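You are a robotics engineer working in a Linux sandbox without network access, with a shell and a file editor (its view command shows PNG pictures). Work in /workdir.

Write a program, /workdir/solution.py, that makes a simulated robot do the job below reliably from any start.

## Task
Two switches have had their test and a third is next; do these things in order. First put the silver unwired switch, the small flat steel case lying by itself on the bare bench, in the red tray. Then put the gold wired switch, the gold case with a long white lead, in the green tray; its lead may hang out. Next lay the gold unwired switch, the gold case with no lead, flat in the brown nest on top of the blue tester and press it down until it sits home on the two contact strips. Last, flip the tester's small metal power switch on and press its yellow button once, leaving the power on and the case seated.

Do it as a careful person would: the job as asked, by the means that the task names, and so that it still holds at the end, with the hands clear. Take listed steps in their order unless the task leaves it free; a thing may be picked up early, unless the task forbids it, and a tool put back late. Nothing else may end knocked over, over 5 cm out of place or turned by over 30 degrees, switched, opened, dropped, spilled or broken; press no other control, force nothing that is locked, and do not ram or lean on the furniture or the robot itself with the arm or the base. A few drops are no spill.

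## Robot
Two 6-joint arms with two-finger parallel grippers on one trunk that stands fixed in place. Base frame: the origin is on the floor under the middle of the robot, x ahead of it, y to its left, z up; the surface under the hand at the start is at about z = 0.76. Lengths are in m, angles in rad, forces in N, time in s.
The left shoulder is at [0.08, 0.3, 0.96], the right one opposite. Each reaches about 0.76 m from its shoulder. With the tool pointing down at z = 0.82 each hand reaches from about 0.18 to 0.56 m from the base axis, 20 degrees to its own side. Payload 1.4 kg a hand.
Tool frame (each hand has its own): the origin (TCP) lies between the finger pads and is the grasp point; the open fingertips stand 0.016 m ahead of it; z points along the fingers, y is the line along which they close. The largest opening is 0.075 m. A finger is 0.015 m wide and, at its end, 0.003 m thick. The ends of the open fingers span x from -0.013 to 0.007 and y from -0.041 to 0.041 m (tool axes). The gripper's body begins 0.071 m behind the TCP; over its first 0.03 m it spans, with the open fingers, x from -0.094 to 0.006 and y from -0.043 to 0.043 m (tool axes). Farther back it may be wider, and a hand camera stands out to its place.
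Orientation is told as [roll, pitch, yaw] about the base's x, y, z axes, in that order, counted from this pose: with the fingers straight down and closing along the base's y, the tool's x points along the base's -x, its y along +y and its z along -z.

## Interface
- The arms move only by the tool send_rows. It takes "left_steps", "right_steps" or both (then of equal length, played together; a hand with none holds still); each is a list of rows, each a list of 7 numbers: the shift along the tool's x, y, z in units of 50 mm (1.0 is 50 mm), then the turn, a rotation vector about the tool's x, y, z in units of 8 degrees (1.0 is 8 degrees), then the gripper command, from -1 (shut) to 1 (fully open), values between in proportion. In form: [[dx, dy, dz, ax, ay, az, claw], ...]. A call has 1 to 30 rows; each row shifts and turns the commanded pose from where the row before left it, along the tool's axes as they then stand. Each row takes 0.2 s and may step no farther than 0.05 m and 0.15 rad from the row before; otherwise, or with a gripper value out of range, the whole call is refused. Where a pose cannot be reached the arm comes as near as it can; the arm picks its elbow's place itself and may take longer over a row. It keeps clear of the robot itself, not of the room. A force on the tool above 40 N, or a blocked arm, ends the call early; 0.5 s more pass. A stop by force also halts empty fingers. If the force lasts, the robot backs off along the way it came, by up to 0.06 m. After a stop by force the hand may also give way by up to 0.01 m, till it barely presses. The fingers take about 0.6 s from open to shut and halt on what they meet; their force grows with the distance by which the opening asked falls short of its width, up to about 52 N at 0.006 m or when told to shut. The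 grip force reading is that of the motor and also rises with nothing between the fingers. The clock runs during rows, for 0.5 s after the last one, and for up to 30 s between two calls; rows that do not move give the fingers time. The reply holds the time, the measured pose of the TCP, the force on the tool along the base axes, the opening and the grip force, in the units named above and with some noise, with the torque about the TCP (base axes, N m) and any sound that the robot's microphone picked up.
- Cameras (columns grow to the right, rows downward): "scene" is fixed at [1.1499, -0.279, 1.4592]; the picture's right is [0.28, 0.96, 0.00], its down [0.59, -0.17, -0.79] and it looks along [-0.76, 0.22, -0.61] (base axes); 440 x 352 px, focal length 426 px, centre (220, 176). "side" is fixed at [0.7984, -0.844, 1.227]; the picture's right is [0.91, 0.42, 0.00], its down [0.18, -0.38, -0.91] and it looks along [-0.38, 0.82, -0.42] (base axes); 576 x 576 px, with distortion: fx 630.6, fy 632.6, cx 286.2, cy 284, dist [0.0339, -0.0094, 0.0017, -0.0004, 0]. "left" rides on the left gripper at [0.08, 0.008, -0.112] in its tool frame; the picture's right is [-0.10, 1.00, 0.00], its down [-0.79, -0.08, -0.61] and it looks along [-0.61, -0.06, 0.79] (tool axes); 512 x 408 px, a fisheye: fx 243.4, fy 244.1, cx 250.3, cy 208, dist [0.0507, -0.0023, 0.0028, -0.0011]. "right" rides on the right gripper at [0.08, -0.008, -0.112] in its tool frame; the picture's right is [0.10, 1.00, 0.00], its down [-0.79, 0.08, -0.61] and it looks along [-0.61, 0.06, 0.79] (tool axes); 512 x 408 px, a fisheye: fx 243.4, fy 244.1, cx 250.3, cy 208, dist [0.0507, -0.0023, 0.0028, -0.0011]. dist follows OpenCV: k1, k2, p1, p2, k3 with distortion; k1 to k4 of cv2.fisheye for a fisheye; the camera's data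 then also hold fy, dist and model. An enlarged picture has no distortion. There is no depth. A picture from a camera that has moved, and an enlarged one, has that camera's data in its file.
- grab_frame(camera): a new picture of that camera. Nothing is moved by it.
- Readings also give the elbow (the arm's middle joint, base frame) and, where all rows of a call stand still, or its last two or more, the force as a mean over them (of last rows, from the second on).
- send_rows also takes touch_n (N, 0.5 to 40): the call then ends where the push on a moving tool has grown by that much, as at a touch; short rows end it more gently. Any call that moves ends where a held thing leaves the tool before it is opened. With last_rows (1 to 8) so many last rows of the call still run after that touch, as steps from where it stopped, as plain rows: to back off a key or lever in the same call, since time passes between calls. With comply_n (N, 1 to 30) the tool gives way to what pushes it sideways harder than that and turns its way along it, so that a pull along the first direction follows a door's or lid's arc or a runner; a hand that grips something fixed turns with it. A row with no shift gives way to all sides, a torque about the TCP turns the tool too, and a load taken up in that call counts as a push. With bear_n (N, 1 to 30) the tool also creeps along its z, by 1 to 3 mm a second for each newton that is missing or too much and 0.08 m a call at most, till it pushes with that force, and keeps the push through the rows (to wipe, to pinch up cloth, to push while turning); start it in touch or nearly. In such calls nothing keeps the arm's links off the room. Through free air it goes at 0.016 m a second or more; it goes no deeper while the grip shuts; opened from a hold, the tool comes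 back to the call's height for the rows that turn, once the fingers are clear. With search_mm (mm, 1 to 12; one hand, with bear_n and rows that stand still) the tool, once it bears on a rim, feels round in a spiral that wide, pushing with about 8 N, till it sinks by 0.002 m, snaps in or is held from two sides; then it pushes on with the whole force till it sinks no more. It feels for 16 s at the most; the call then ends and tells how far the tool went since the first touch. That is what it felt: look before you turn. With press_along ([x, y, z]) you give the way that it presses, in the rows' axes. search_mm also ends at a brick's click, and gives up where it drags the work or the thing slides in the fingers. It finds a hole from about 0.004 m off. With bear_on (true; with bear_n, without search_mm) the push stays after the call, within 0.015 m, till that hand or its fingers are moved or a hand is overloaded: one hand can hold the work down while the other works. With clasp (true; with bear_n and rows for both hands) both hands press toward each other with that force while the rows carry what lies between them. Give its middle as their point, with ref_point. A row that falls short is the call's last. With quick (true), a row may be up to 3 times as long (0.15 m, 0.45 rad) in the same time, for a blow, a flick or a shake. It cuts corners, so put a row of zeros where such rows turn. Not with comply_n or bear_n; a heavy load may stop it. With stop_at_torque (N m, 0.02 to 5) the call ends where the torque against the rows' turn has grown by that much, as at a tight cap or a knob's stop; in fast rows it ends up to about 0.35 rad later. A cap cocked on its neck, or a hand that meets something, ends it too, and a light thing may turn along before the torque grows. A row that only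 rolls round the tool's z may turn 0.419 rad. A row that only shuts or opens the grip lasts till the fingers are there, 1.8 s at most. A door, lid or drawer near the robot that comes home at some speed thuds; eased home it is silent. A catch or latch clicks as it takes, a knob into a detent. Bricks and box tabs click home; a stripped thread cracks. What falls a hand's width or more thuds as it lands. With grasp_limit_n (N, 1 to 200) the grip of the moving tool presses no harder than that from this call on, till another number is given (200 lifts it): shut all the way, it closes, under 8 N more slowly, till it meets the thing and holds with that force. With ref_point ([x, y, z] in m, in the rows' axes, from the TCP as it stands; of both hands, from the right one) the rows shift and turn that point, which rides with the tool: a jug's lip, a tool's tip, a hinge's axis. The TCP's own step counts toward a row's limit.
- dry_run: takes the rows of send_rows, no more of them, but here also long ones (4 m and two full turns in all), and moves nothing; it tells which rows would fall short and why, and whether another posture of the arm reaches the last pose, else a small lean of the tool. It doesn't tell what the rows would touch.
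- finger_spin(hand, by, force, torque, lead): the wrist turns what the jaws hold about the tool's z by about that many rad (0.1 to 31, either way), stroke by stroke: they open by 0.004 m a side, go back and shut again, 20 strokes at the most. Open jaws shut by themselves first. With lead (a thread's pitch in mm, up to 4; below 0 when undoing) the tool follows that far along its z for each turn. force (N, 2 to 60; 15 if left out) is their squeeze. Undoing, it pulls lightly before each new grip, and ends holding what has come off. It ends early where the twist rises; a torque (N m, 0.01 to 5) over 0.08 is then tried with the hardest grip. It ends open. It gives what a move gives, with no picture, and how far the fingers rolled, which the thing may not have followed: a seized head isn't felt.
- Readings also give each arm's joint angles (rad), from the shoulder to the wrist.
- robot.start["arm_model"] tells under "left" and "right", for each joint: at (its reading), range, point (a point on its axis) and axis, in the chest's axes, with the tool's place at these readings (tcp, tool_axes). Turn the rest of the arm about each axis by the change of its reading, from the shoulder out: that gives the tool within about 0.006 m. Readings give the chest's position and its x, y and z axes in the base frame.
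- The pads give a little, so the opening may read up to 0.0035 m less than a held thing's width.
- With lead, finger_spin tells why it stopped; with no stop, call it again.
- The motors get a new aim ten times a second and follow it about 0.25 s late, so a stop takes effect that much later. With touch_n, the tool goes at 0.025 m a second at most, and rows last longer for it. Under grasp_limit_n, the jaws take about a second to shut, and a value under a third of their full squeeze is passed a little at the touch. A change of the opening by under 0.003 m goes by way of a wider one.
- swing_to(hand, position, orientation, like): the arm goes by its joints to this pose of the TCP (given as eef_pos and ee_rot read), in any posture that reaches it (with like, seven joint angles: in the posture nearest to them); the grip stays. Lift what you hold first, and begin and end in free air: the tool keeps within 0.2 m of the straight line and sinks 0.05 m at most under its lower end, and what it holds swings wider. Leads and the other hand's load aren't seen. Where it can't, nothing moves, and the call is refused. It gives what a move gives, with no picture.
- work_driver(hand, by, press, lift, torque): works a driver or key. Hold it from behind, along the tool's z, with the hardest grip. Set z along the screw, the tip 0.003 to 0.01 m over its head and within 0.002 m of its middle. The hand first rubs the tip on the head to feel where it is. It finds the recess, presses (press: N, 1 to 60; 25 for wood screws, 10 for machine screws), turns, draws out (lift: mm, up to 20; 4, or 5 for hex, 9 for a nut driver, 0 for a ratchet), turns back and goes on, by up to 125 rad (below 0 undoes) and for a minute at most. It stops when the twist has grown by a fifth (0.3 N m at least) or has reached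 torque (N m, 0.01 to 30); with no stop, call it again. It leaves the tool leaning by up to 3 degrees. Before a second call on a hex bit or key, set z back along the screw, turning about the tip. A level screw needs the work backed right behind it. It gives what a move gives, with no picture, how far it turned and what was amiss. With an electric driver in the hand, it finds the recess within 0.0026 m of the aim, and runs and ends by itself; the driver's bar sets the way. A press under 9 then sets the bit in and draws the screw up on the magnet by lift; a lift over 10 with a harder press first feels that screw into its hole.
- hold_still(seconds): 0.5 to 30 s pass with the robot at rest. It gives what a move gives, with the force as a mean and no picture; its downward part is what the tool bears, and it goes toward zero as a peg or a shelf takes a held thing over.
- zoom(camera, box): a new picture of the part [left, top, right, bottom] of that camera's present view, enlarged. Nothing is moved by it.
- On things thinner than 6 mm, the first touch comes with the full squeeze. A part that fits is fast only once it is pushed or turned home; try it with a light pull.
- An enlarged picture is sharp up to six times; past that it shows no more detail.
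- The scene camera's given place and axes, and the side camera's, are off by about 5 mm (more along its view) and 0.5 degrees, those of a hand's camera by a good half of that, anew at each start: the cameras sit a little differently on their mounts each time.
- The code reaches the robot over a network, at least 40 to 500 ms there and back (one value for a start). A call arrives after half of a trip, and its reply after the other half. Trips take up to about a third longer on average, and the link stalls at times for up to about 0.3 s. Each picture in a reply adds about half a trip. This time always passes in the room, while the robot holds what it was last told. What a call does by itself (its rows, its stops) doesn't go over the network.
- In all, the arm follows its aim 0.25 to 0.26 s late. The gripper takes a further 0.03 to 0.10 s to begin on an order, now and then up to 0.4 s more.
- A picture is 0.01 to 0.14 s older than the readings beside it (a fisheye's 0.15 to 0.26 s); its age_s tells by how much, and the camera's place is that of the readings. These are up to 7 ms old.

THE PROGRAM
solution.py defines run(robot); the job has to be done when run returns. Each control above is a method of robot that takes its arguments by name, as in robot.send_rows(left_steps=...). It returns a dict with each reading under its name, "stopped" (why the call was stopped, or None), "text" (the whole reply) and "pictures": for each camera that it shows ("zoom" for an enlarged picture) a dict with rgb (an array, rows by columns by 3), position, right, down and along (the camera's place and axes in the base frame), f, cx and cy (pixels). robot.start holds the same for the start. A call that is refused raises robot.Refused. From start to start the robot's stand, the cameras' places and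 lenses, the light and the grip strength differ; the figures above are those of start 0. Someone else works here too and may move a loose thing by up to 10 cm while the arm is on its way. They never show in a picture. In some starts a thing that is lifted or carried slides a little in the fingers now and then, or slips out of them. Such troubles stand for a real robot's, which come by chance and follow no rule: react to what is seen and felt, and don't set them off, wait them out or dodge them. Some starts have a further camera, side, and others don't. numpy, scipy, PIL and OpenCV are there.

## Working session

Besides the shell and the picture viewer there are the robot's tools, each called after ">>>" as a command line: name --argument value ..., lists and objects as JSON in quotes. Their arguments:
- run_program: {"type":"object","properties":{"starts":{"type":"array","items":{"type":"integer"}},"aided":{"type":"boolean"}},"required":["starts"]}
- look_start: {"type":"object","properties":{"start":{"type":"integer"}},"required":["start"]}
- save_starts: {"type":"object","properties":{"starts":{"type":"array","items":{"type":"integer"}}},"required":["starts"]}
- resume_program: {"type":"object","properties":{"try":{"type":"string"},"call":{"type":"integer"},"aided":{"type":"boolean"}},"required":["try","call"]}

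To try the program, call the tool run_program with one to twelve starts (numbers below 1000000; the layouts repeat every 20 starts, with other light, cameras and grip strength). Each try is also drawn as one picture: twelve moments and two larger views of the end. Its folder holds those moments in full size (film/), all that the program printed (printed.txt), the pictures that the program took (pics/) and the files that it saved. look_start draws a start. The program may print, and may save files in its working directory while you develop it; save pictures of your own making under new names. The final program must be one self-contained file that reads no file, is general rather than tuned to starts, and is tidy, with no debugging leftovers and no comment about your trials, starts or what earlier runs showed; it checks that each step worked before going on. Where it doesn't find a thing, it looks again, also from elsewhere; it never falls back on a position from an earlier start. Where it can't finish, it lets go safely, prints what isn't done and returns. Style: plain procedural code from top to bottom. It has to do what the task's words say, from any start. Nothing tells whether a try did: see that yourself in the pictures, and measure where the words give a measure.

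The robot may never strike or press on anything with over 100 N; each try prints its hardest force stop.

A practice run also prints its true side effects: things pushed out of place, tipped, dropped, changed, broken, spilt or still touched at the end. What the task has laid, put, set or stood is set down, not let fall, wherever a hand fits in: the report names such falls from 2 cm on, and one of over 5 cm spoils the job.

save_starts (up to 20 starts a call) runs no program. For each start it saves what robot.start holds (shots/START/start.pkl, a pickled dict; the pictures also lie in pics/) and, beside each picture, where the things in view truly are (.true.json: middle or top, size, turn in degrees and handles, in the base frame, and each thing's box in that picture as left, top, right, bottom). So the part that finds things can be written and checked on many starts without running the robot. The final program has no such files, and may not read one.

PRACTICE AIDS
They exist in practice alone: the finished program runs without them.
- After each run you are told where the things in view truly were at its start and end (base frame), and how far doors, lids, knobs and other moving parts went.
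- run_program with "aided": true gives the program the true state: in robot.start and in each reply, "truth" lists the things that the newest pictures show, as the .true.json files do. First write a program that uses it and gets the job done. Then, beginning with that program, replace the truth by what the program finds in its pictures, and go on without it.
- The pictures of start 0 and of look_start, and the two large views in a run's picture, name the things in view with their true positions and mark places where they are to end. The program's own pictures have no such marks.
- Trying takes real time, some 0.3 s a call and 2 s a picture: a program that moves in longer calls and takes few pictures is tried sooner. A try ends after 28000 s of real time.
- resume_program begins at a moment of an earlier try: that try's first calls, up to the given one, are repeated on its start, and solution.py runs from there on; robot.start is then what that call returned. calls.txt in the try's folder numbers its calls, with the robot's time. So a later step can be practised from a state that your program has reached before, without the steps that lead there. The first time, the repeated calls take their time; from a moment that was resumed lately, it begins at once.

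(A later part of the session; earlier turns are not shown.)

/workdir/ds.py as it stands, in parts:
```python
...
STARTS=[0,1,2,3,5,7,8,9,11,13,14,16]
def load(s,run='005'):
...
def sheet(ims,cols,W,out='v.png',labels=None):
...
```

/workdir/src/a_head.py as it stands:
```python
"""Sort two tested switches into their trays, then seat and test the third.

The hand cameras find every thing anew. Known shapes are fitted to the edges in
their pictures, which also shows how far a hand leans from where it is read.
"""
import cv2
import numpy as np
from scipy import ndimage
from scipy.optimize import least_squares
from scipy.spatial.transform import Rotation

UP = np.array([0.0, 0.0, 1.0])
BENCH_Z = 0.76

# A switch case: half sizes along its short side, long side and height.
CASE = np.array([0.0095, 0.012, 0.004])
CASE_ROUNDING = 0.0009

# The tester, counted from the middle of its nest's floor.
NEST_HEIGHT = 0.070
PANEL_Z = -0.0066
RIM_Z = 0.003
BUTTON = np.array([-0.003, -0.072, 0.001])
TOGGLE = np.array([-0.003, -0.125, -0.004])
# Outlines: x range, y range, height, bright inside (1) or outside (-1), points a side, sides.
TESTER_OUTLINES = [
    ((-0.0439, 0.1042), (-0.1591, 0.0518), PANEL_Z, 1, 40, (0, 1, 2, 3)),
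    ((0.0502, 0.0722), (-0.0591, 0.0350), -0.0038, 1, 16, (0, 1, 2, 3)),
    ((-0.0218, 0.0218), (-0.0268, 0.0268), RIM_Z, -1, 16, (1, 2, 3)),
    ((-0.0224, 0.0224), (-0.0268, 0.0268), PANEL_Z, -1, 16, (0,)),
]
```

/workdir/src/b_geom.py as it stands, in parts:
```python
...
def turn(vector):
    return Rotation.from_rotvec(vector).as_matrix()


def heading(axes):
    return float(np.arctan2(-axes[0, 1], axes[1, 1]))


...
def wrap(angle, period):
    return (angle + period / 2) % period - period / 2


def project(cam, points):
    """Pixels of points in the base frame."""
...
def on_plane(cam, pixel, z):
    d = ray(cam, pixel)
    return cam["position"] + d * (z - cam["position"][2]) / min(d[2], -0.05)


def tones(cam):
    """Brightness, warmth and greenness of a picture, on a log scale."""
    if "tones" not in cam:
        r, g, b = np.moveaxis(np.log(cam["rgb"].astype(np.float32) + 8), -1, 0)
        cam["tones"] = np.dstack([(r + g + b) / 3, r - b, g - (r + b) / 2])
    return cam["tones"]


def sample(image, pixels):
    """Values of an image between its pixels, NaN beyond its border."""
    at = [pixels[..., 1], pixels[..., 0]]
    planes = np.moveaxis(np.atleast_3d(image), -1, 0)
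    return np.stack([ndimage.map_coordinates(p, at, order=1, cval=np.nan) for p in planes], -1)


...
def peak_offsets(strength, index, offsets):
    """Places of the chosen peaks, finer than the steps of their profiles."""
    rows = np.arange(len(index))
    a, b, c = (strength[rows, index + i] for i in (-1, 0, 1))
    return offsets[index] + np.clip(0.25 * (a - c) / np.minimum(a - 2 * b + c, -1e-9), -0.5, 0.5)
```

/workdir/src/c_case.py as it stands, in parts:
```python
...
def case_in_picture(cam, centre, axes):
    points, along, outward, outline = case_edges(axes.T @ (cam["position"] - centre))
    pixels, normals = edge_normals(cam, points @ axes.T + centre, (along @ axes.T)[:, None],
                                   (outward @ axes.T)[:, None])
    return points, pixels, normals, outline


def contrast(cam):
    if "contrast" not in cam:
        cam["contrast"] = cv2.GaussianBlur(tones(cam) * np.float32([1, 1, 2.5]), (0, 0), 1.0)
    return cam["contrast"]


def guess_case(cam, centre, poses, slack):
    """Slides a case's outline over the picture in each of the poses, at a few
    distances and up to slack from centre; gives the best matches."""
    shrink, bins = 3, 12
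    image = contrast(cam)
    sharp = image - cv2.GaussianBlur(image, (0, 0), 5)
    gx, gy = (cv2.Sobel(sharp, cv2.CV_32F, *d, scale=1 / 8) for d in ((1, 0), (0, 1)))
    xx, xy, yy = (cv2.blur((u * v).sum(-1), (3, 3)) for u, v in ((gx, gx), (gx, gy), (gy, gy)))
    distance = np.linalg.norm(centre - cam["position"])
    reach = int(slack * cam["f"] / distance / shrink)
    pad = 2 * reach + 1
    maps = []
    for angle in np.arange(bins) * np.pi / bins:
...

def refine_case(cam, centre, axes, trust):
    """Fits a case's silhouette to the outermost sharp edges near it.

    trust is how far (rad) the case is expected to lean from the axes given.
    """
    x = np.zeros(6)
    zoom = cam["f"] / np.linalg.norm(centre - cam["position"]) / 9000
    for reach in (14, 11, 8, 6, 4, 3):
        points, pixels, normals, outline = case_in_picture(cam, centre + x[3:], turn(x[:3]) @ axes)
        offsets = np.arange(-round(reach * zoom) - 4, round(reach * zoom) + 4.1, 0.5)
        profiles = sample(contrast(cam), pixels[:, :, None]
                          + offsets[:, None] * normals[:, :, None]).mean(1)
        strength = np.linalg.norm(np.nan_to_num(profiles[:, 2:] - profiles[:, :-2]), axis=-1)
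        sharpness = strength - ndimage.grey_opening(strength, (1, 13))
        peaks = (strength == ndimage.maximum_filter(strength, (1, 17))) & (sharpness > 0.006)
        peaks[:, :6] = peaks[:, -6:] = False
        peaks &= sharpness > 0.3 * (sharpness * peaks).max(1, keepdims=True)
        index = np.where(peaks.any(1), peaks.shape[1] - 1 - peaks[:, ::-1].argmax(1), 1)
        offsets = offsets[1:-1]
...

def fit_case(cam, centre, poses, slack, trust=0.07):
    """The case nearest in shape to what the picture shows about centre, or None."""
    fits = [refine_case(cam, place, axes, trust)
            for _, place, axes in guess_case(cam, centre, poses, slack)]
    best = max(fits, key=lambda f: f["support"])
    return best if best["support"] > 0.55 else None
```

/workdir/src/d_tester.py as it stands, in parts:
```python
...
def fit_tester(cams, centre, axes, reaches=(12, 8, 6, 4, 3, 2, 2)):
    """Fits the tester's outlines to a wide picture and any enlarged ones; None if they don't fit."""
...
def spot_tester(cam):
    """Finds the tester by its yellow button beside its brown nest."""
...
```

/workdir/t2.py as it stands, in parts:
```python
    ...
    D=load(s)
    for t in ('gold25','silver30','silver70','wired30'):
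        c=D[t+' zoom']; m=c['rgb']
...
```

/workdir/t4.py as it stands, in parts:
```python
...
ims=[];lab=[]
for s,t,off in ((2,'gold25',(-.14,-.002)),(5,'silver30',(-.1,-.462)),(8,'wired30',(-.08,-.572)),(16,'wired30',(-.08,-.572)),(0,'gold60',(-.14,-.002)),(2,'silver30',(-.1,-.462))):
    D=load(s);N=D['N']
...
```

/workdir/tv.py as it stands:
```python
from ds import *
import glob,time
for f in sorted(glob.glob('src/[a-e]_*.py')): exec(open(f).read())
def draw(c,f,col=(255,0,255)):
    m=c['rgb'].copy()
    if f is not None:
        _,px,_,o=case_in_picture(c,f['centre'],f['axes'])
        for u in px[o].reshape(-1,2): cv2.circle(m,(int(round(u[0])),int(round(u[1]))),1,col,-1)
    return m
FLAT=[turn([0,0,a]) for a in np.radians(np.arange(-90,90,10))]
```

View /workdir/v.png

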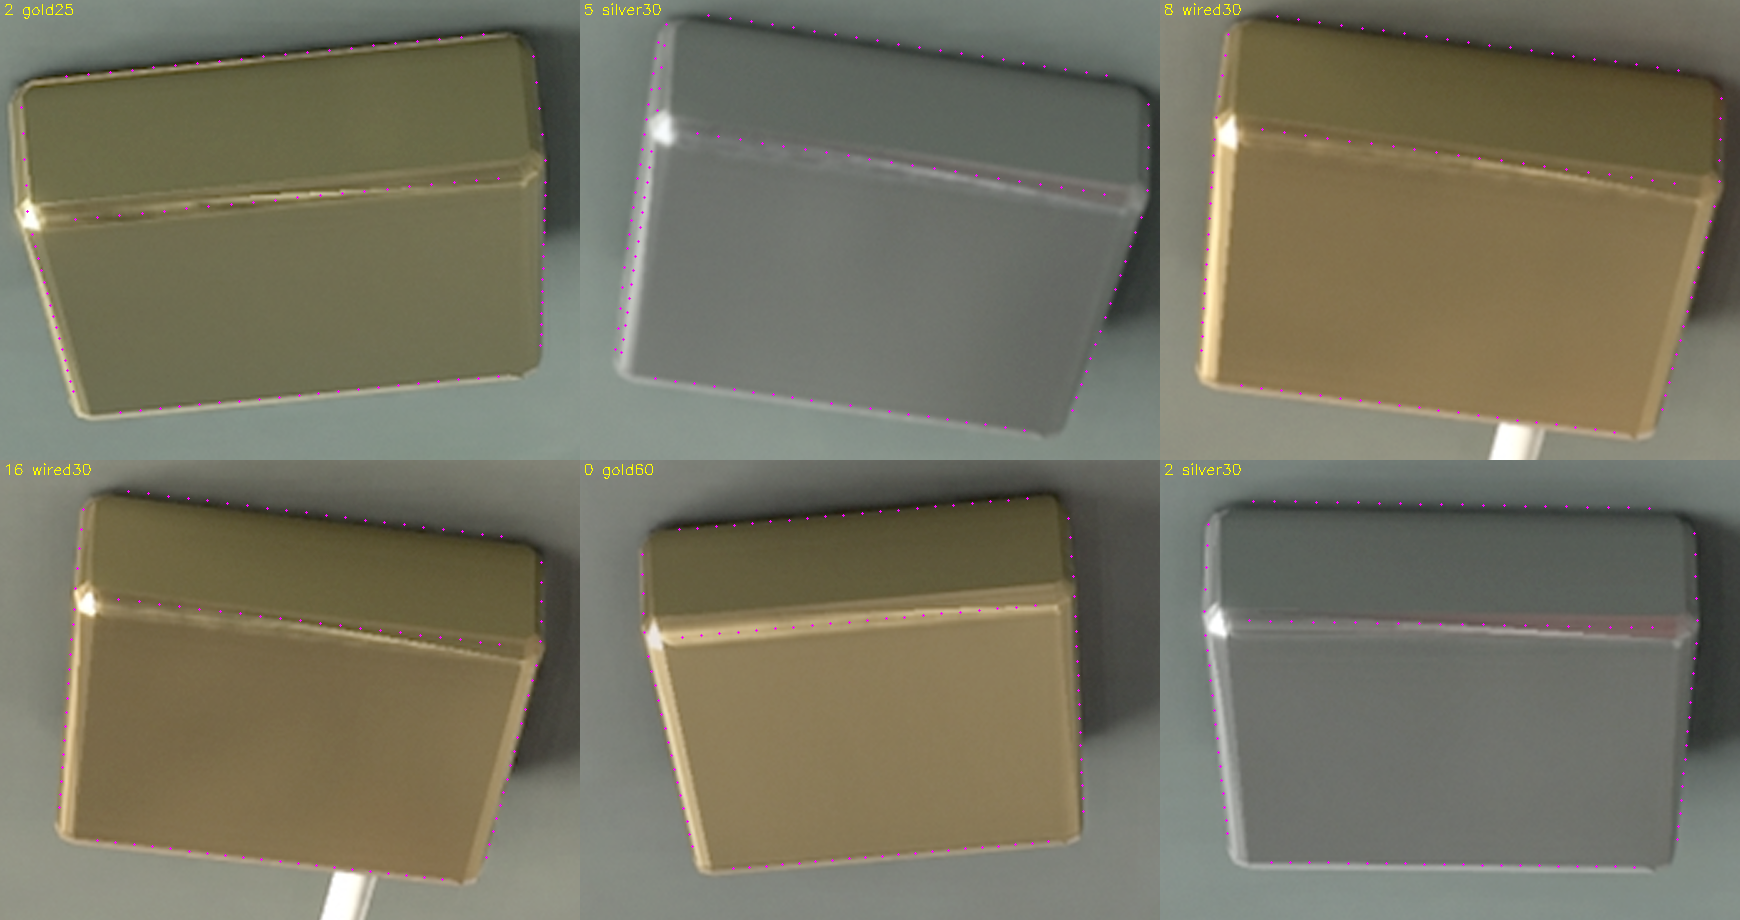

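```bash
cd /workdir; python3 - <<'E'
s=open('src/c_case.py').read()
s=s.replace('''def contrast(cam):
    if "contrast" not in cam:
        cam["contrast"] = cv2.GaussianBlur(tones(cam) * np.float32([1, 1, 2.5]), (0, 0), 1.0)
    return cam["contrast"]
''','''def contrast(cam, metal):
    """The picture's tones, weighed for what sets that metal off from its ground."""
    if metal not in cam:
        weights = {"gold": [0.1, 1, 2], "silver": [1, 1, 2.5]}[metal]
        cam[metal] = cv2.GaussianBlur(tones(cam) * np.float32(weights), (0, 0), 1.0)
    return cam[metal]
''')
s=s.replace('image = contrast(cam)','image = contrast(cam, "silver")').replace('sample(contrast(cam), ','sample(contrast(cam, metal), ')
s=s.replace('def refine_case(cam, centre, axes, trust)','def refine_case(cam, metal, centre, axes, trust)').replace('def fit_case(cam, centre','def fit_case(cam, metal, centre').replace('refine_case(cam, place, axes, trust)','refine_case(cam, metal, place, axes, trust)')
s=s.replace('(1, 17)','(1, 13)')
open('src/c_case.py','w').write(s)
E
cat > t3.py <<'E'
from tv import *
E=[];ims=[]
def rv(A): return np.degrees(Rotation.from_matrix(A).as_rotvec())
for s in STARTS:
    D=load(s);N=D['N']
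    T=spot_tester(D['nest30 raw'])
    r=[]
    for t in('gold60','gold25'):
        f=fit_case(D[t+' zoom'],'gold',N+[-.14,-.002,-.066],FLAT,.022); tcp=np.array(D[t+' at']['left_eef_pos'])
        r+=[*rv(T['axes'].T@f['axes']),*(1000*(tcp+T['axes'].T@(f['centre']-tcp)-N-[-.14,-.002,-.066])),f['support']*10]
    tcp=np.array(D['nest30 at']['left_eef_pos']); r+=[*(1000*(tcp+T['axes'].T@(T['centre']-tcp)-N))]
    E.append(r)
E=np.array(E);print(E.round(1));print(E.mean(0).round(1),'\n',E.std(0).round(1))
L=pickle.load(open('runs/004_start1/log.pkl','rb'))
N=np.array([.65,.332,.83])
for tag,r in L:
    if 'left_eef_pos' in r: tcp=np.array(r['left_eef_pos']);w=r['left_grip_width']
    if tag=='grab left': raw=r['pictures']['left']
    if tag=='zoom left':
        z=r['pictures']['zoom']; tr=r['truth'] if isinstance(r['truth'],list) else r['truth']['things']
        tc=[t for t in tr if t['name']=='unwired switch' and t['centre'][1]>.1]
        T=spot_tester(raw)
        if T is None or not tc: print('no tester',tcp); continue
        T=fit_tester([raw,z],T['centre'],T['axes'],(3,2,2))
        tc=tc[0]; C=T['centre']+T['axes']@(np.array(tc['centre'])-N)
        f=fit_case(z,'gold',C,[np.eye(3),T['axes']],.01)
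        print(tcp,w,'%.2f'%T['support'],tc['centre'],tc['yaw'],tc['tilt'],f and ((1000*T['axes'].T@(f['centre']-C)).round(1),rv(T['axes'].T@f['axes']).round(1),round(f['support'],2),(1000*(f['centre']-tcp)).round(1)))
        ims.append(draw(z,f))
sheet(ims,4,450)
E
python3 t3.py
```

```text
[[-0.1  0.5 -0.3 -6.4 -2.8  8.1  9.8 -0.4  0.2 -0.2 -5.8 -2.8  7.7  9.6 -5.6  0.8  8.3]
 [ 0.1  0.3  0.1 -1.6 -0.6 -5.8  9.8 -0.3  0.2 -0.3 -1.6 -0.8 -4.9  9.4 -2.2 -1.5 -4.3]
 [ 0.1  1.   0.1 -1.7  2.6 -3.1  9.9 -0.   0.1 -0.  -1.8  2.6 -3.2  9.8 -2.4  3.7 -3. ]
 [-0.4 -0.7  1.2  2.8 -5.1  5.7  9.8 -0.2  0.6  1.4  2.4 -4.   5.7  9.5 -2.2 -0.7  8.4]
 [-0.3  1.4 -0.5  1.3  1.5 -7.6  9.5  0.   0.4 -0.1  1.6  3.3 -8.4  9.5  0.8  2.8 -7.8]
 [-0.1  1.2 -0.2  4.3  1.7 -3.1  9.8  0.   2.  -0.3  4.9  1.6 -3.5  9.8  4.5  2.  -2.8]
 [ 0.2  1.1 -0.5  3.8  1.2  1.5  9.3  0.3  2.  -0.2  4.7  1.2  0.7  9.9  3.3  4.7  1.3]
 [-0.1  0.7 -0.2 -3.  -0.3  3.7  9.9 -0.1  0.4 -0.1 -2.8  1.1  3.1  9.9 -2.9  1.4  3.2]
 [-0.2  1.1 -0.6  3.9  1.  -9.2  9.9  0.3  1.7 -0.3  4.7  1.3 -9.4  9.7  4.1  2.4 -8.5]
 [ 0.3  1.2  0.2  5.9  0.5 -8.7  9.3 -0.3  0.7 -0.2  6.5  0.8 -8.9  9.9  5.6  1.3 -8.1]
 [ 0.1  0.8 -0.4  1.2  3.6 -0.8  9.9 -0.1  1.  -0.2  1.6  3.9 -1.1  9.7  0.4  6.6 -0.4]
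 [ 0.1  0.  -0.1  5.8 -1.9 -5.6  9.5  0.4  1.6  0.1  5.5 -2.6 -5.6  7.9  2.6 -2.7 -4.7]]
[-0.   0.7 -0.1  1.3  0.1 -2.1  9.7 -0.   0.9 -0.   1.7  0.5 -2.3  9.6  0.5  1.7 -1.5] 
 [0.2 0.6 0.5 3.7 2.3 5.5 0.2 0.2 0.7 0.4 3.7 2.4 5.4 0.5 3.4 2.5 5.6]
no tester [0.5032 0.3292 0.818 ]
no tester [0.5033 0.3299 0.7899]
no tester [0.5049 0.3304 0.7752]
no tester [0.5046 0.3312 0.7747]
[0.5041 0.3301 0.8895] 0.0232 0.54 [0.509, 0.33, 0.88] -85.0 9 (array([1.2, 0. , 0.3]), array([-6.7,  2.1,  9.6]), np.float64(0.81), array([  3. ,  -0.9, -13.7]))
[0.642  0.3319 0.8713] 0.0232 0.81 [0.647, 0.331, 0.86] -85.0 9 (array([-0.4,  0.6,  2. ]), array([-7.4,  3.7,  8.5]), np.float64(0.85), array([  1.6,  -0.9, -13.4]))
[0.6443 0.3329 0.8536] 0.0232 0.77 [0.65, 0.332, 0.843] -85.0 9 (array([-0.7,  0.2,  1.6]), array([-8. ,  3.7,  6.4]), np.float64(0.83), array([  2.2,  -1. , -13.2]))
[0.6468 0.3329 0.8569] 0.0232 0.78 [0.652, 0.332, 0.847] -85.0 9 (array([-1.2,  0.5,  1.4]), array([-7.6,  2.7,  7.3]), np.float64(0.76), array([  1.4,  -0.8, -12.8]))
[0.6473 0.3329 0.8453] 0.0232 0.76 [0.653, 0.332, 0.835] -85.0 9 (array([-1.1,  1. ,  2.4]), array([-8.1,  2.2,  6.7]), np.float64(0.79), array([  1.9,  -0.7, -13.2]))
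[0.6373 0.3323 0.8552] 0.0339 0.78 [0.652, 0.33, 0.834] -89.0 0 (array([0.5, 0.4, 1.2]), array([  1.6, -15. ,   2.5]), np.float64(0.95), array([ 12.3,  -1. , -23.7]))
[0.6597 0.3313 0.8428] 0.0001 0.79 [0.649, 0.33, 0.834] -89.0 0 (array([2.4, 0.5, 0.7]), array([-0.3,  2.9, -0.5]), np.float64(0.83), array([-10.8,  -1.1, -15.4]))
[0.6499 0.3304 0.8968] 0.0001 0.83 [0.647, 0.33, 0.834] -90.0 0 (array([1.1, 0.1, 1.1]), array([-1. ,  4.8, -1.2]), np.float64(0.85), array([ -5.1,   5.3, -65.2]))
```

View /workdir/v.png

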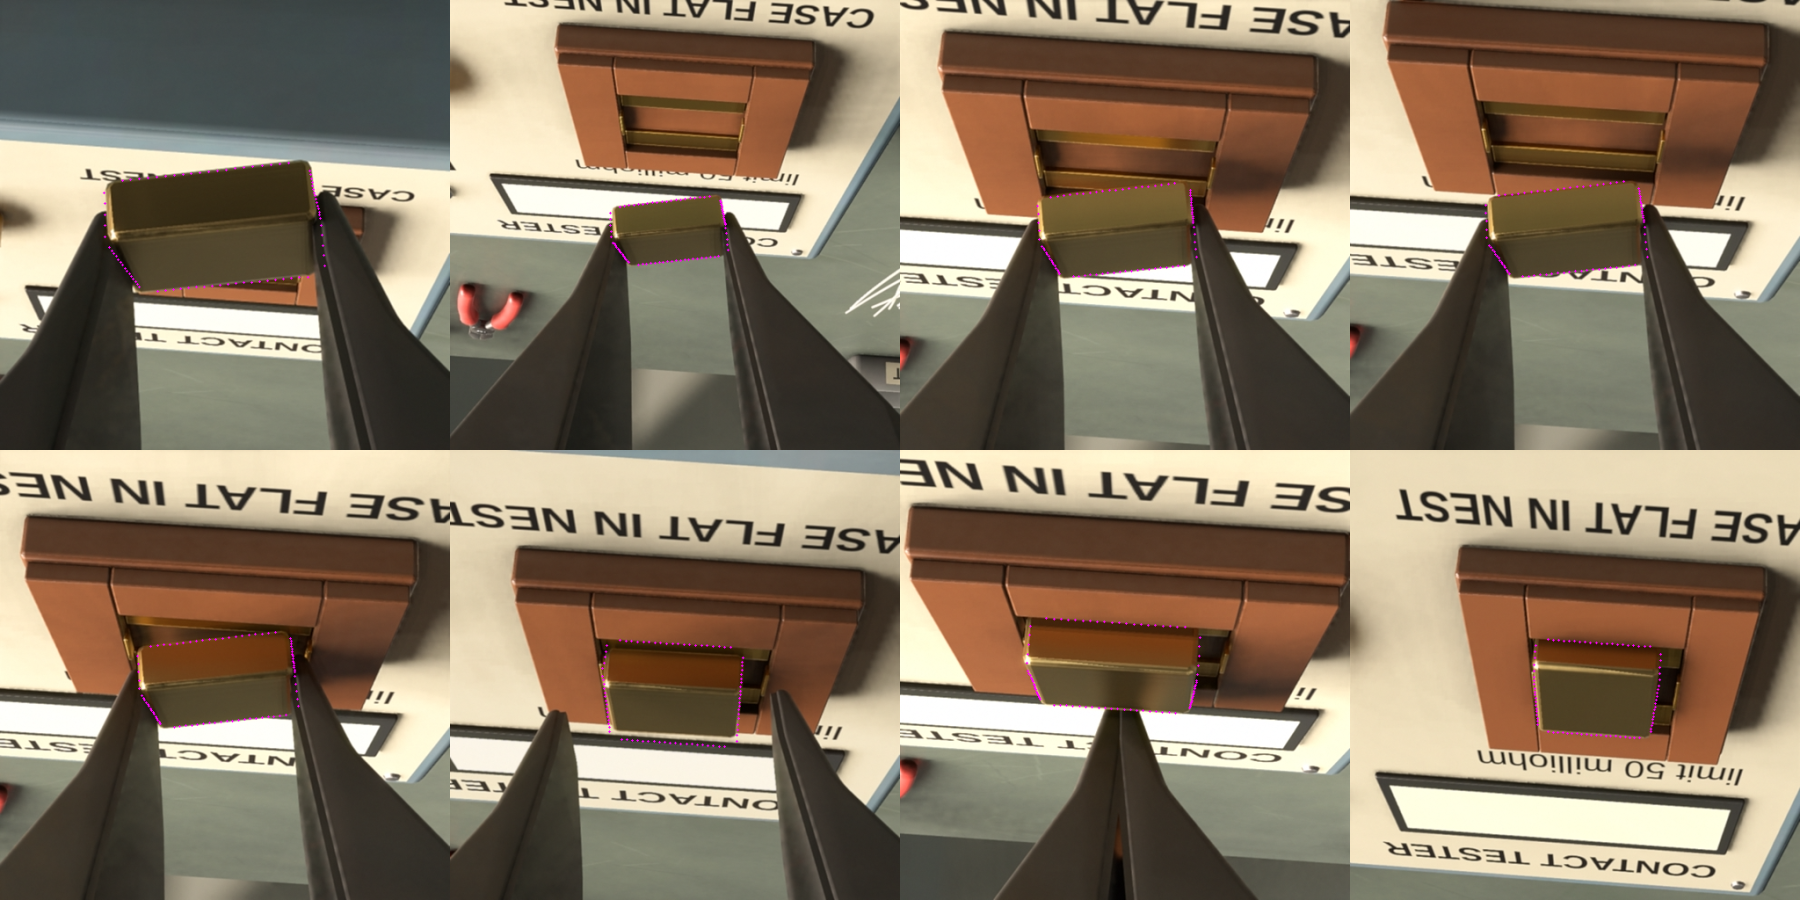

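```bash
cd /workdir; python3 - <<'E'
s=open('src/c_case.py').read()
a=s.index('def refine_case'); 
s=s[:a]+'''def refine_case(cam, metal, centre, axes, trust, sunk):
    """Fits a case's silhouette to the sharp edges near it.

    trust is how far (rad) the case is expected to lean from the axes given. For a
    case sunk in the nest, the creases of its top stand in for its hidden foot.
    """
    x = np.zeros(6)
    zoom = cam["f"] / np.linalg.norm(centre - cam["position"]) / 9000
    for reach in np.array([14, 11, 8, 6, 4, 3]) * zoom:
        points, pixels, normals, used = case_in_picture(cam, centre + x[3:], turn(x[:3]) @ axes)
        points, n = points[:, 2], normals[:, 2]
        if sunk:
            used = (points[:, 2] > CASE[2] / 2) | (used & (points[:, 2] > -CASE[2] / 2))
        offsets = np.arange(-round(reach) - 4, round(reach) + 4.1, 0.5)
        profiles = sample(contrast(cam, metal), pixels[:, :, None]
                          + offsets[:, None] * normals[:, :, None]).mean(1)
        strength = np.linalg.norm(np.nan_to_num(profiles[:, 2:] - profiles[:, :-2]), axis=-1)
        offsets = offsets[1:-1]
        peaks = strength - ndimage.grey_opening(strength, (1, 13))
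        peaks *= (strength == ndimage.maximum_filter(strength, (1, 13))) & (peaks > 0.004)
        peaks[:, :6] = peaks[:, -6:] = 0
        if metal == "gold":
            merit = np.sqrt(peaks) * np.exp(-(offsets / reach) ** 2)
        else:  # Bare steel has glints inside its silhouette: take the outermost edge.
            merit = (peaks > 0.3 * peaks.max(1, keepdims=True)) * np.arange(len(offsets))
        index = np.maximum(merit.argmax(1), 1)
        seen = peaks.any(1) & used
        found = pixels[:, 2] + peak_offsets(strength, index, offsets)[:, None] * n

        def misfit(x):
            moved = points @ (turn(x[:3]) @ axes).T + centre + x[3:]
            gaps = ((project(cam, moved) - found) * n).sum(1)[seen]
            return np.r_[gaps, x[:2] / trust, x[2] / 0.2, x[3:] / 0.02]

        fit = least_squares(misfit, x, loss="cauchy", f_scale=max(reach / 4, 1), x_scale=0.01)
        x = fit.x
    support = np.exp(-(fit.fun[:-6] / 1.5) ** 2).sum() / used.sum()
    return {"centre": centre + x[3:], "axes": turn(x[:3]) @ axes, "support": support}


def fit_case(cam, metal, centre, poses, slack, trust=0.07, sunk=False):
    """The case that an enlarged picture shows within slack of centre, or None."""
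    fits = [{**refine_case(cam, metal, place, axes, trust, sunk), "match": match}
            for match, place, axes in guess_case(cam, centre, poses, slack)]
    best = max(fits, key=lambda f: f["support"] + f["match"])
    return best if best["support"] > 0.5 and best["match"] > 0.5 else None


'''
open('src/c_case.py','w').write(s)
s=open('src/a_head.py').read()
s=s.replace('''# The tester, counted''','''# A tray: half sizes of its rim, and its height.
TRAY = np.array([0.06, 0.075])
TRAY_HEIGHT = 0.04

# The tester, counted''')
open('src/a_head.py','w').write(s)
E
cat > src/e_bench.py <<'E'
# ---------------------------------------------------------------- seeing the bench

def top_view(cam, z):
    """A hand camera's tones laid out on a level plane, 1 mm a cell.

    Gives the tones less those of the bench, the cells in view and the cells' places.
    """
    middle = on_plane(cam, (cam["cx"], 0.4 * cam["cy"]), z)
    xs, ys = np.meshgrid(np.arange(-0.2, 0.25, 0.001), np.arange(-0.3, 0.3, 0.001), indexing="ij")
    places = np.dstack([xs + middle[0], ys + middle[1], np.full_like(xs, z)])
    pixels = project(cam, places).astype(np.float32)
    view = cv2.remap(tones(cam), pixels, None, cv2.INTER_LINEAR, borderMode=cv2.BORDER_REPLICATE)
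    spread = np.linalg.norm(pixels - [cam["cx"], cam["cy"]], axis=-1)
    in_view = (pixels[..., 1] > 1) & (pixels[..., 1] < 1.1 * cam["cy"]) & (spread < cam["cx"])
    plain = view[in_view & (np.abs(view[..., 2]) < 0.22) & (np.abs(view[..., 1]) < 0.6)]
    return view - (np.median(plain, axis=0) if len(plain) else 0), in_view, places


def spot_cases(cam, metal, z):
    """Places of case-sized patches of that metal's colour, with how crowded each lies."""
    view, in_view, places = top_view(cam, z)
    coded = np.clip(128 + view * [50, 80, 160], 0, 255).astype(np.uint8)
    odd = view - (cv2.medianBlur(coded, 61) - 128.0) / [50, 80, 160]
    odd = cv2.GaussianBlur(odd, (0, 0), 1.5)
    colour = np.hypot(odd[..., 1], 3 * odd[..., 2])
    crowd = cv2.blur(((colour > 0.1) | (np.abs(odd[..., 0]) > 0.3)) * 1.0, (81, 81))
    smooth = cv2.GaussianBlur(colour, (0, 0), 5)
    peaks = (smooth == ndimage.maximum_filter(smooth, 25)) & (smooth > 0.07) & in_view
    spots = []
    for i, j in zip(*np.nonzero(peaks)):
        near = np.s_[max(i - 35, 0):i + 36, max(j - 35, 0):j + 36]
        patch = ndimage.binary_opening(colour[near] > 0.5 * smooth[i, j], np.ones((7, 7)))
        labels, _ = ndimage.label(patch)
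        label = labels[min(i, 35), min(j, 35)]
        patch = labels == label
        if label and 150 < patch.sum() < 1500:
            gold = np.median(view[near][patch][:, 1]) > 0.27
            if gold == (metal == "gold"):
                spots.append((places[near][patch].mean(0), crowd[i, j]))
    return spots


def has_lead(cam, centre):
    """Whether a thin white line leads away from a case."""
    brightness = tones(cam)[..., 0]
    width = 2 * int(0.003 * cam["f"] / np.linalg.norm(centre - cam["position"])) + 3
    thin = cv2.morphologyEx(brightness, cv2.MORPH_TOPHAT, np.ones((width, width)))
    angles = np.linspace(0, 2 * np.pi, 360, endpoint=False)
    ring = np.stack([np.cos(angles), np.sin(angles), 0 * angles], -1)
    traced = np.ones(360, bool)
    for radius in np.arange(0.022, 0.043, 0.002):
        values = np.nan_to_num(sample(thin, project(cam, centre + radius * ring))[:, 0])
        traced = ndimage.maximum_filter1d(traced, 21, mode="wrap") & (values > 0.2)
    return bool(traced.any())


def spot_tray(cam, colour, bench):
    """Fits a tray's silhouette to the largest patch of its colour; None if there is none."""
    z = bench + TRAY_HEIGHT
    view, in_view, places = top_view(cam, z)
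    if colour == "red":
        mask = (view[..., 2] < -0.22) & (view[..., 1] > 0.35)
    else:
        mask = (view[..., 2] > 0.11) & (view[..., 1] < 0.25)
    mask = ndimage.binary_opening(mask & in_view, np.ones((3, 3)))
    labels, count = ndimage.label(ndimage.binary_closing(mask, np.ones((5, 5))))
    sizes = np.bincount(labels.ravel())[1:]
    if count == 0 or sizes.max() < 5000:
        return None
    patch = labels == sizes.argmax() + 1
    points = places[patch][:, :2]
    angles = np.arange(36) * np.pi / 18
    ways = np.stack([np.cos(angles), np.sin(angles)])
    spans = points @ ways
    whole = ndimage.minimum_filter(in_view, 11)[patch][spans.argmax(0)]
    spans = spans.max(0)
    eye = cam["position"]
    rim = (TRAY - 0.002) * [[1, 1], [1, -1], [-1, 1], [-1, -1]]

    def misfit(x):
        top = rim @ turn(UP * x[2])[:2, :2].T + x[:2]
        foot = eye[:2] + (top - eye[:2]) * (eye[2] - z) / (eye[2] - bench)
        gaps = (np.vstack([top, foot]) @ ways).max(0) - spans
        return np.where(whole, gaps, np.minimum(gaps, 0) + 0.02 * gaps)

    fit = min((least_squares(misfit, [*points.mean(0), yaw], loss="soft_l1", f_scale=0.003)
               for yaw in (0, 0.8, -0.8, 1.57)), key=lambda f: f.cost)
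    if np.median(np.abs(fit.fun[whole])) > 0.012 if whole.any() else True:
        return None
    return {"centre": np.r_[fit.x[:2], bench], "axes": turn(UP * fit.x[2]), "whole": whole.mean()}


E
cat > t5.py <<'E'
from tv import *
for s in STARTS:
    D=load(s);N=D['N'];o=f'{s:2d} '
    for t,metal,off in (('Lsurvey','gold',(-.14,-.002)),('Rsurvey','gold',(-.08,-.572)),('Rsurvey','silver',(-.1,-.462)),('wired70','silver',(-.1,-.462))):
        c=D[t+' raw'];C=N+[*off,-.066]; t0=time.time()
        sp=sorted(spot_cases(c,metal,.766),key=lambda s:s[1]); k=[i for i,(p,_) in enumerate(sp) if np.linalg.norm(p-C)<.035]
        o+=f"| {metal} n={len(sp)} rank={k} {np.round([x[1] for x in sp[:2]],2)} {has_lead(c,sp[k[0]][0]) if k else ''} "
    print(o)
for s in STARTS:
    D=load(s);N=D['N'];o=f'{s:2d} '
    for t,col,off in (('red','red',(-.22,-.382)),('green','green',(-.22,-.632)),('Rsurvey','red',(-.22,-.382)),('Rsurvey','green',(-.22,-.632)),('green','red',(-.22,-.382)),('Lsurvey','green',(0,0)),('nest80','red',(0,0))):
        f=spot_tray(D[t+' raw'],col,.76)
        o+='| '+('none' if f is None else '%3.0f %3.0f y%3.0f w%.1f'%(*(1000*(f['centre'][:2]-N[:2]-off)),np.degrees(wrap(heading(f['axes']),np.pi)),f['whole']))
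    print(o)
E
python3 t5.py; python3 t3.py | tail -10
```

```text
 0 | gold n=12 rank=[0] [0.14 0.4 ] False | gold n=7 rank=[0] [0.14 0.27] True | silver n=16 rank=[4] [0.07 0.08] False | silver n=11 rank=[1] [0.09 0.1 ] False 
 1 | gold n=12 rank=[0] [0.13 0.24] False | gold n=6 rank=[0] [0.15 0.33] True | silver n=11 rank=[2] [0.07 0.08] False | silver n=13 rank=[1] [0.09 0.12] False 
 2 | gold n=13 rank=[] [0.18 0.28]  | gold n=2 rank=[1] [0.09 0.14] True | silver n=18 rank=[2] [0.05 0.07] False | silver n=15 rank=[0] [0.08 0.09] False 
 3 | gold n=12 rank=[0] [0.14 0.4 ] False | gold n=5 rank=[0] [0.14 0.3 ] True | silver n=22 rank=[2] [0.06 0.08] False | silver n=9 rank=[0] [0.09 0.14] False 
 5 | gold n=13 rank=[0] [0.12 0.24] False | gold n=4 rank=[0] [0.16 0.29] True | silver n=18 rank=[4] [0.05 0.07] False | silver n=15 rank=[2] [0.06 0.07] False 
 7 | gold n=11 rank=[0] [0.12 0.27] False | gold n=2 rank=[0] [0.13 0.31] True | silver n=15 rank=[2] [0.05 0.07] False | silver n=13 rank=[0] [0.09 0.12] False 
 8 | gold n=16 rank=[0] [0.14 0.39] False | gold n=7 rank=[0] [0.17 0.24] True | silver n=18 rank=[5] [0.07 0.08] False | silver n=12 rank=[1] [0.12 0.13] False 
 9 | gold n=15 rank=[0] [0.14 0.4 ] False | gold n=6 rank=[0] [0.14 0.27] True | silver n=18 rank=[0] [0.1 0.1] False | silver n=13 rank=[1] [0.08 0.1 ] False 
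11 | gold n=12 rank=[0] [0.12 0.24] False | gold n=6 rank=[0] [0.15 0.19] True | silver n=17 rank=[5] [0.06 0.06] False | silver n=12 rank=[2] [0.01 0.02] False 
13 | gold n=12 rank=[0] [0.12 0.26] False | gold n=4 rank=[0] [0.15 0.35] True | silver n=14 rank=[2] [0.06 0.08] False | silver n=14 rank=[2] [0.01 0.11] False 
14 | gold n=14 rank=[0] [0.13 0.32] False | gold n=6 rank=[0] [0.16 0.29] True | silver n=12 rank=[2] [0.07 0.11] False | silver n=15 rank=[3] [0.03 0.08] False 
16 | gold n=16 rank=[0] [0.13 0.29] False | gold n=5 rank=[0] [0.15 0.34] True | silver n=17 rank=[2] [0.06 0.07] False | silver n=10 rank=[0] [0.11 0.12] False 
 0 |   9   7 y  3 w1.0|  13 -10 y  4 w1.0|   2  -5 y  3 w0.5|  24 -12 y  7 w0.2| -27 -25 y-84 w0.5| none| none
 1 |  11  11 y -5 w1.0|  21   2 y  3 w1.0|  25  21 y -2 w0.5|   8  11 y -3 w0.5|  20  -1 y 84 w0.8| none| none
 2 |  -2 -17 y  5 w1.0| -22  -6 y  2 w0.9| none| none| -55 -40 y-85 w0.3| none| none
 3 |  -9  -8 y -0 w1.0| -16   0 y -5 w0.9|  -8  -6 y -2 w0.5| none| -17 -22 y-88 w0.6| none| none
 5 |   2   8 y -4 w0.9|   2   3 y -4 w0.9|  11  14 y -3 w0.5| none|   4  -8 y 87 w0.6| none| none
 7 |   2 -16 y  5 w1.0|  -9 -10 y  4 w1.0| none| none| -56 -52 y-84 w0.5| none| none
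 8 |  21  16 y -5 w1.0|  24  -6 y -4 w1.0|  22  15 y -2 w0.5|   6   8 y -4 w0.5|  19  -7 y 90 w0.8| none| none
 9 |  -3   1 y  0 w1.0|  -3   2 y  1 w1.0|  -4   0 y -0 w0.5| none| -22 -16 y-89 w0.5| none| none
11 |   5   6 y -2 w1.0|   7   2 y -2 w1.0|   9   9 y  0 w0.5|   2  10 y -2 w0.5|  -2 -10 y 89 w0.7| none| none
13 |  -3   7 y -4 w0.9|   3   5 y -3 w1.0|  12  20 y -5 w0.2| none|   4  -1 y 84 w0.5| none| none
14 |  15  22 y -5 w0.9| none|  20  26 y -2 w0.5|   4  13 y -4 w0.5|  21   1 y 84 w0.6| none| none
16 |  11   1 y -2 w1.0|   8  -3 y -2 w1.0|  10  -2 y -0 w0.7|   5  -0 y -1 w0.6|  -2 -17 y-90 w0.7| none| none
no tester [0.5049 0.3304 0.7752]
no tester [0.5046 0.3312 0.7747]
[0.5041 0.3301 0.8895] 0.0232 0.54 [0.509, 0.33, 0.88] -85.0 9 (array([ 6.6, -0.5, -1.8]), array([-8.5, -0.6,  5.6]), np.float64(0.93), array([  8.3,  -1.7, -16. ]))
[0.642  0.3319 0.8713] 0.0232 0.81 [0.647, 0.331, 0.86] -85.0 9 (array([ 5.5,  0.1, -0.5]), array([-9.3,  0.8,  3.6]), np.float64(0.93), array([  7.4,  -1.5, -16.1]))
[0.6443 0.3329 0.8536] 0.0232 0.77 [0.65, 0.332, 0.843] -85.0 9 (array([ 8.1, -0.1, -2.1]), array([-9. , -0. ,  4.1]), np.float64(0.86), array([ 10.9,  -1.7, -17.2]))
[0.6468 0.3329 0.8569] 0.0232 0.78 [0.652, 0.332, 0.847] -85.0 9 (array([ 5.2,  0.1, -1.2]), array([-8.7, -0.3,  4.6]), np.float64(0.85), array([  7.6,  -1.5, -15.6]))
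[0.6473 0.3329 0.8453] 0.0232 0.76 [0.653, 0.332, 0.835] -85.0 9 (array([ 7.7,  0.5, -1. ]), array([-8.8, -1.4,  4.1]), np.float64(0.84), array([ 10.6,  -1.4, -16.8]))
[0.6373 0.3323 0.8552] 0.0339 0.78 [0.652, 0.33, 0.834] -89.0 0 (array([-1.1,  0.4,  1. ]), array([ 0. , -4.1,  0.7]), np.float64(0.91), array([ 10.8,  -0.9, -23.8]))
[0.6597 0.3313 0.8428] 0.0001 0.79 [0.649, 0.33, 0.834] -89.0 0 (array([2.9, 0.5, 0.5]), array([0.2, 2.9, 1.1]), np.float64(0.79), array([-10.3,  -1.1, -15.6]))
[0.6499 0.3304 0.8968] 0.0001 0.83 [0.647, 0.33, 0.834] -90.0 0 (array([1.8, 0.1, 0.5]), array([-1.5,  4.2, -1.9]), np.float64(0.91), array([ -4.4,   5.3, -65.8]))
```

```bash
cd /workdir; cat > t6.py <<'E'
from tv import *
ims=[]
for s in STARTS:
    D=load(s);N=D['N'];o=f'{s:2d} '
    for t,z,metal,off in (('gold60','gold60','gold',(-.14,-.002)),('gold25','gold25','gold',(-.14,-.002)),('wired70','wired70','gold',(-.08,-.572)),('silver70','silver70','silver',(-.1,-.462)),('silver30','silver30','silver',(-.1,-.462))):
        c=D[z+' zoom'];f=fit_case(c,metal,N+[*off,-.066],FLAT,.022)
        g=np.array([[x,y,.004] for x in(-.005,0,.005) for y in(-.007,0,.007)]); a=np.linspace(0,6.28,24); ring=np.c_[.025*np.cos(a),.025*np.sin(a),0*a-.004]
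        d=np.median(sample(tones(c),project(c,g@f['axes'].T+f['centre'])),0)-np.nanmedian(sample(tones(c),project(c,ring+f['centre'])),0)
        o+='| %5.2f %5.2f %5.2f '%tuple(d)
    print(o)
for s in (2,5,11,14):
    D=load(s)
    for t in('Lsurvey','Rsurvey','green'):
        v,iv,pl=top_view(D[t+' raw'],.766)
        m=np.clip(128+np.dstack([v[...,1]*200,v[...,2]*600,v[...,0]*80]),0,255).astype(np.uint8)*iv[...,None]; m=np.ascontiguousarray(m)
        for metal,col in(('gold',(255,255,0)),('silver',(255,255,255))):
            for p,cr in spot_cases(D[t+' raw'],metal,.766):
                i,j=((p-pl[0,0])[:2]*1000).astype(int); cv2.circle(m,(j,i),20,col,1); cv2.putText(m,'%d'%(cr*100),(j+20,i),0,.4,col)
        ims.append(m)
sheet(ims,3,560)
E
python3 t6.py
```

```text
 0 | -0.20  0.60  0.08 | -0.19  0.53  0.07 | -0.26  0.60  0.08 | -0.11  0.08 -0.05 | -0.22  0.08 -0.05 
 1 | -0.57  0.52  0.07 | -0.44  0.39  0.07 | -0.67  0.57  0.07 | -0.53  0.06 -0.04 | -0.47  0.06 -0.04 
 2 | -0.50  0.60  0.09 | -0.48  0.48  0.07 | -0.52  0.60  0.08 | -0.35  0.09 -0.04 | -0.34  0.08 -0.04 
 3 | -0.45  0.60  0.07 | -0.50  0.53  0.06 | -0.70  0.60  0.07 | -0.49  0.09 -0.06 | -0.50  0.09 -0.05 
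 5 | -0.44  0.54  0.08 | -0.45  0.44  0.06 | -0.45  0.59  0.08 | -0.36  0.07 -0.04 | -0.36  0.08 -0.04 
 7 | -0.22  0.59  0.07 | -0.32  0.50  0.06 | -0.48  0.59  0.07 | -0.25  0.08 -0.05 | -0.31  0.08 -0.05 
 8 | -0.37  0.59  0.08 | -0.43  0.49  0.06 | -0.44  0.61  0.09 | -0.30  0.08 -0.05 | -0.29  0.08 -0.05 
 9 | -0.18  0.60  0.08 | -0.15  0.48  0.07 | -0.35  0.61  0.07 | -0.16  0.09 -0.05 | -0.22  0.09 -0.05 
11 | -0.43  0.62  0.08 | -0.51  0.53  0.06 | -0.47  0.64  0.08 | -0.34  0.12 -0.05 | -0.35  0.11 -0.04 
13 | -0.06  0.58  0.07 | -0.13  0.49  0.06 | -0.27  0.59  0.07 | -0.13  0.06 -0.05 | -0.19  0.07 -0.05 
14 | -0.27  0.63  0.09 | -0.36  0.54  0.07 | -0.29  0.62  0.07 | -0.15  0.11 -0.06 | -0.20  0.10 -0.04 
16 | -0.58  0.55  0.07 | -0.62  0.45  0.06 | -0.51  0.59  0.07 | -0.42  0.06 -0.05 | -0.40  0.08 -0.04 
```

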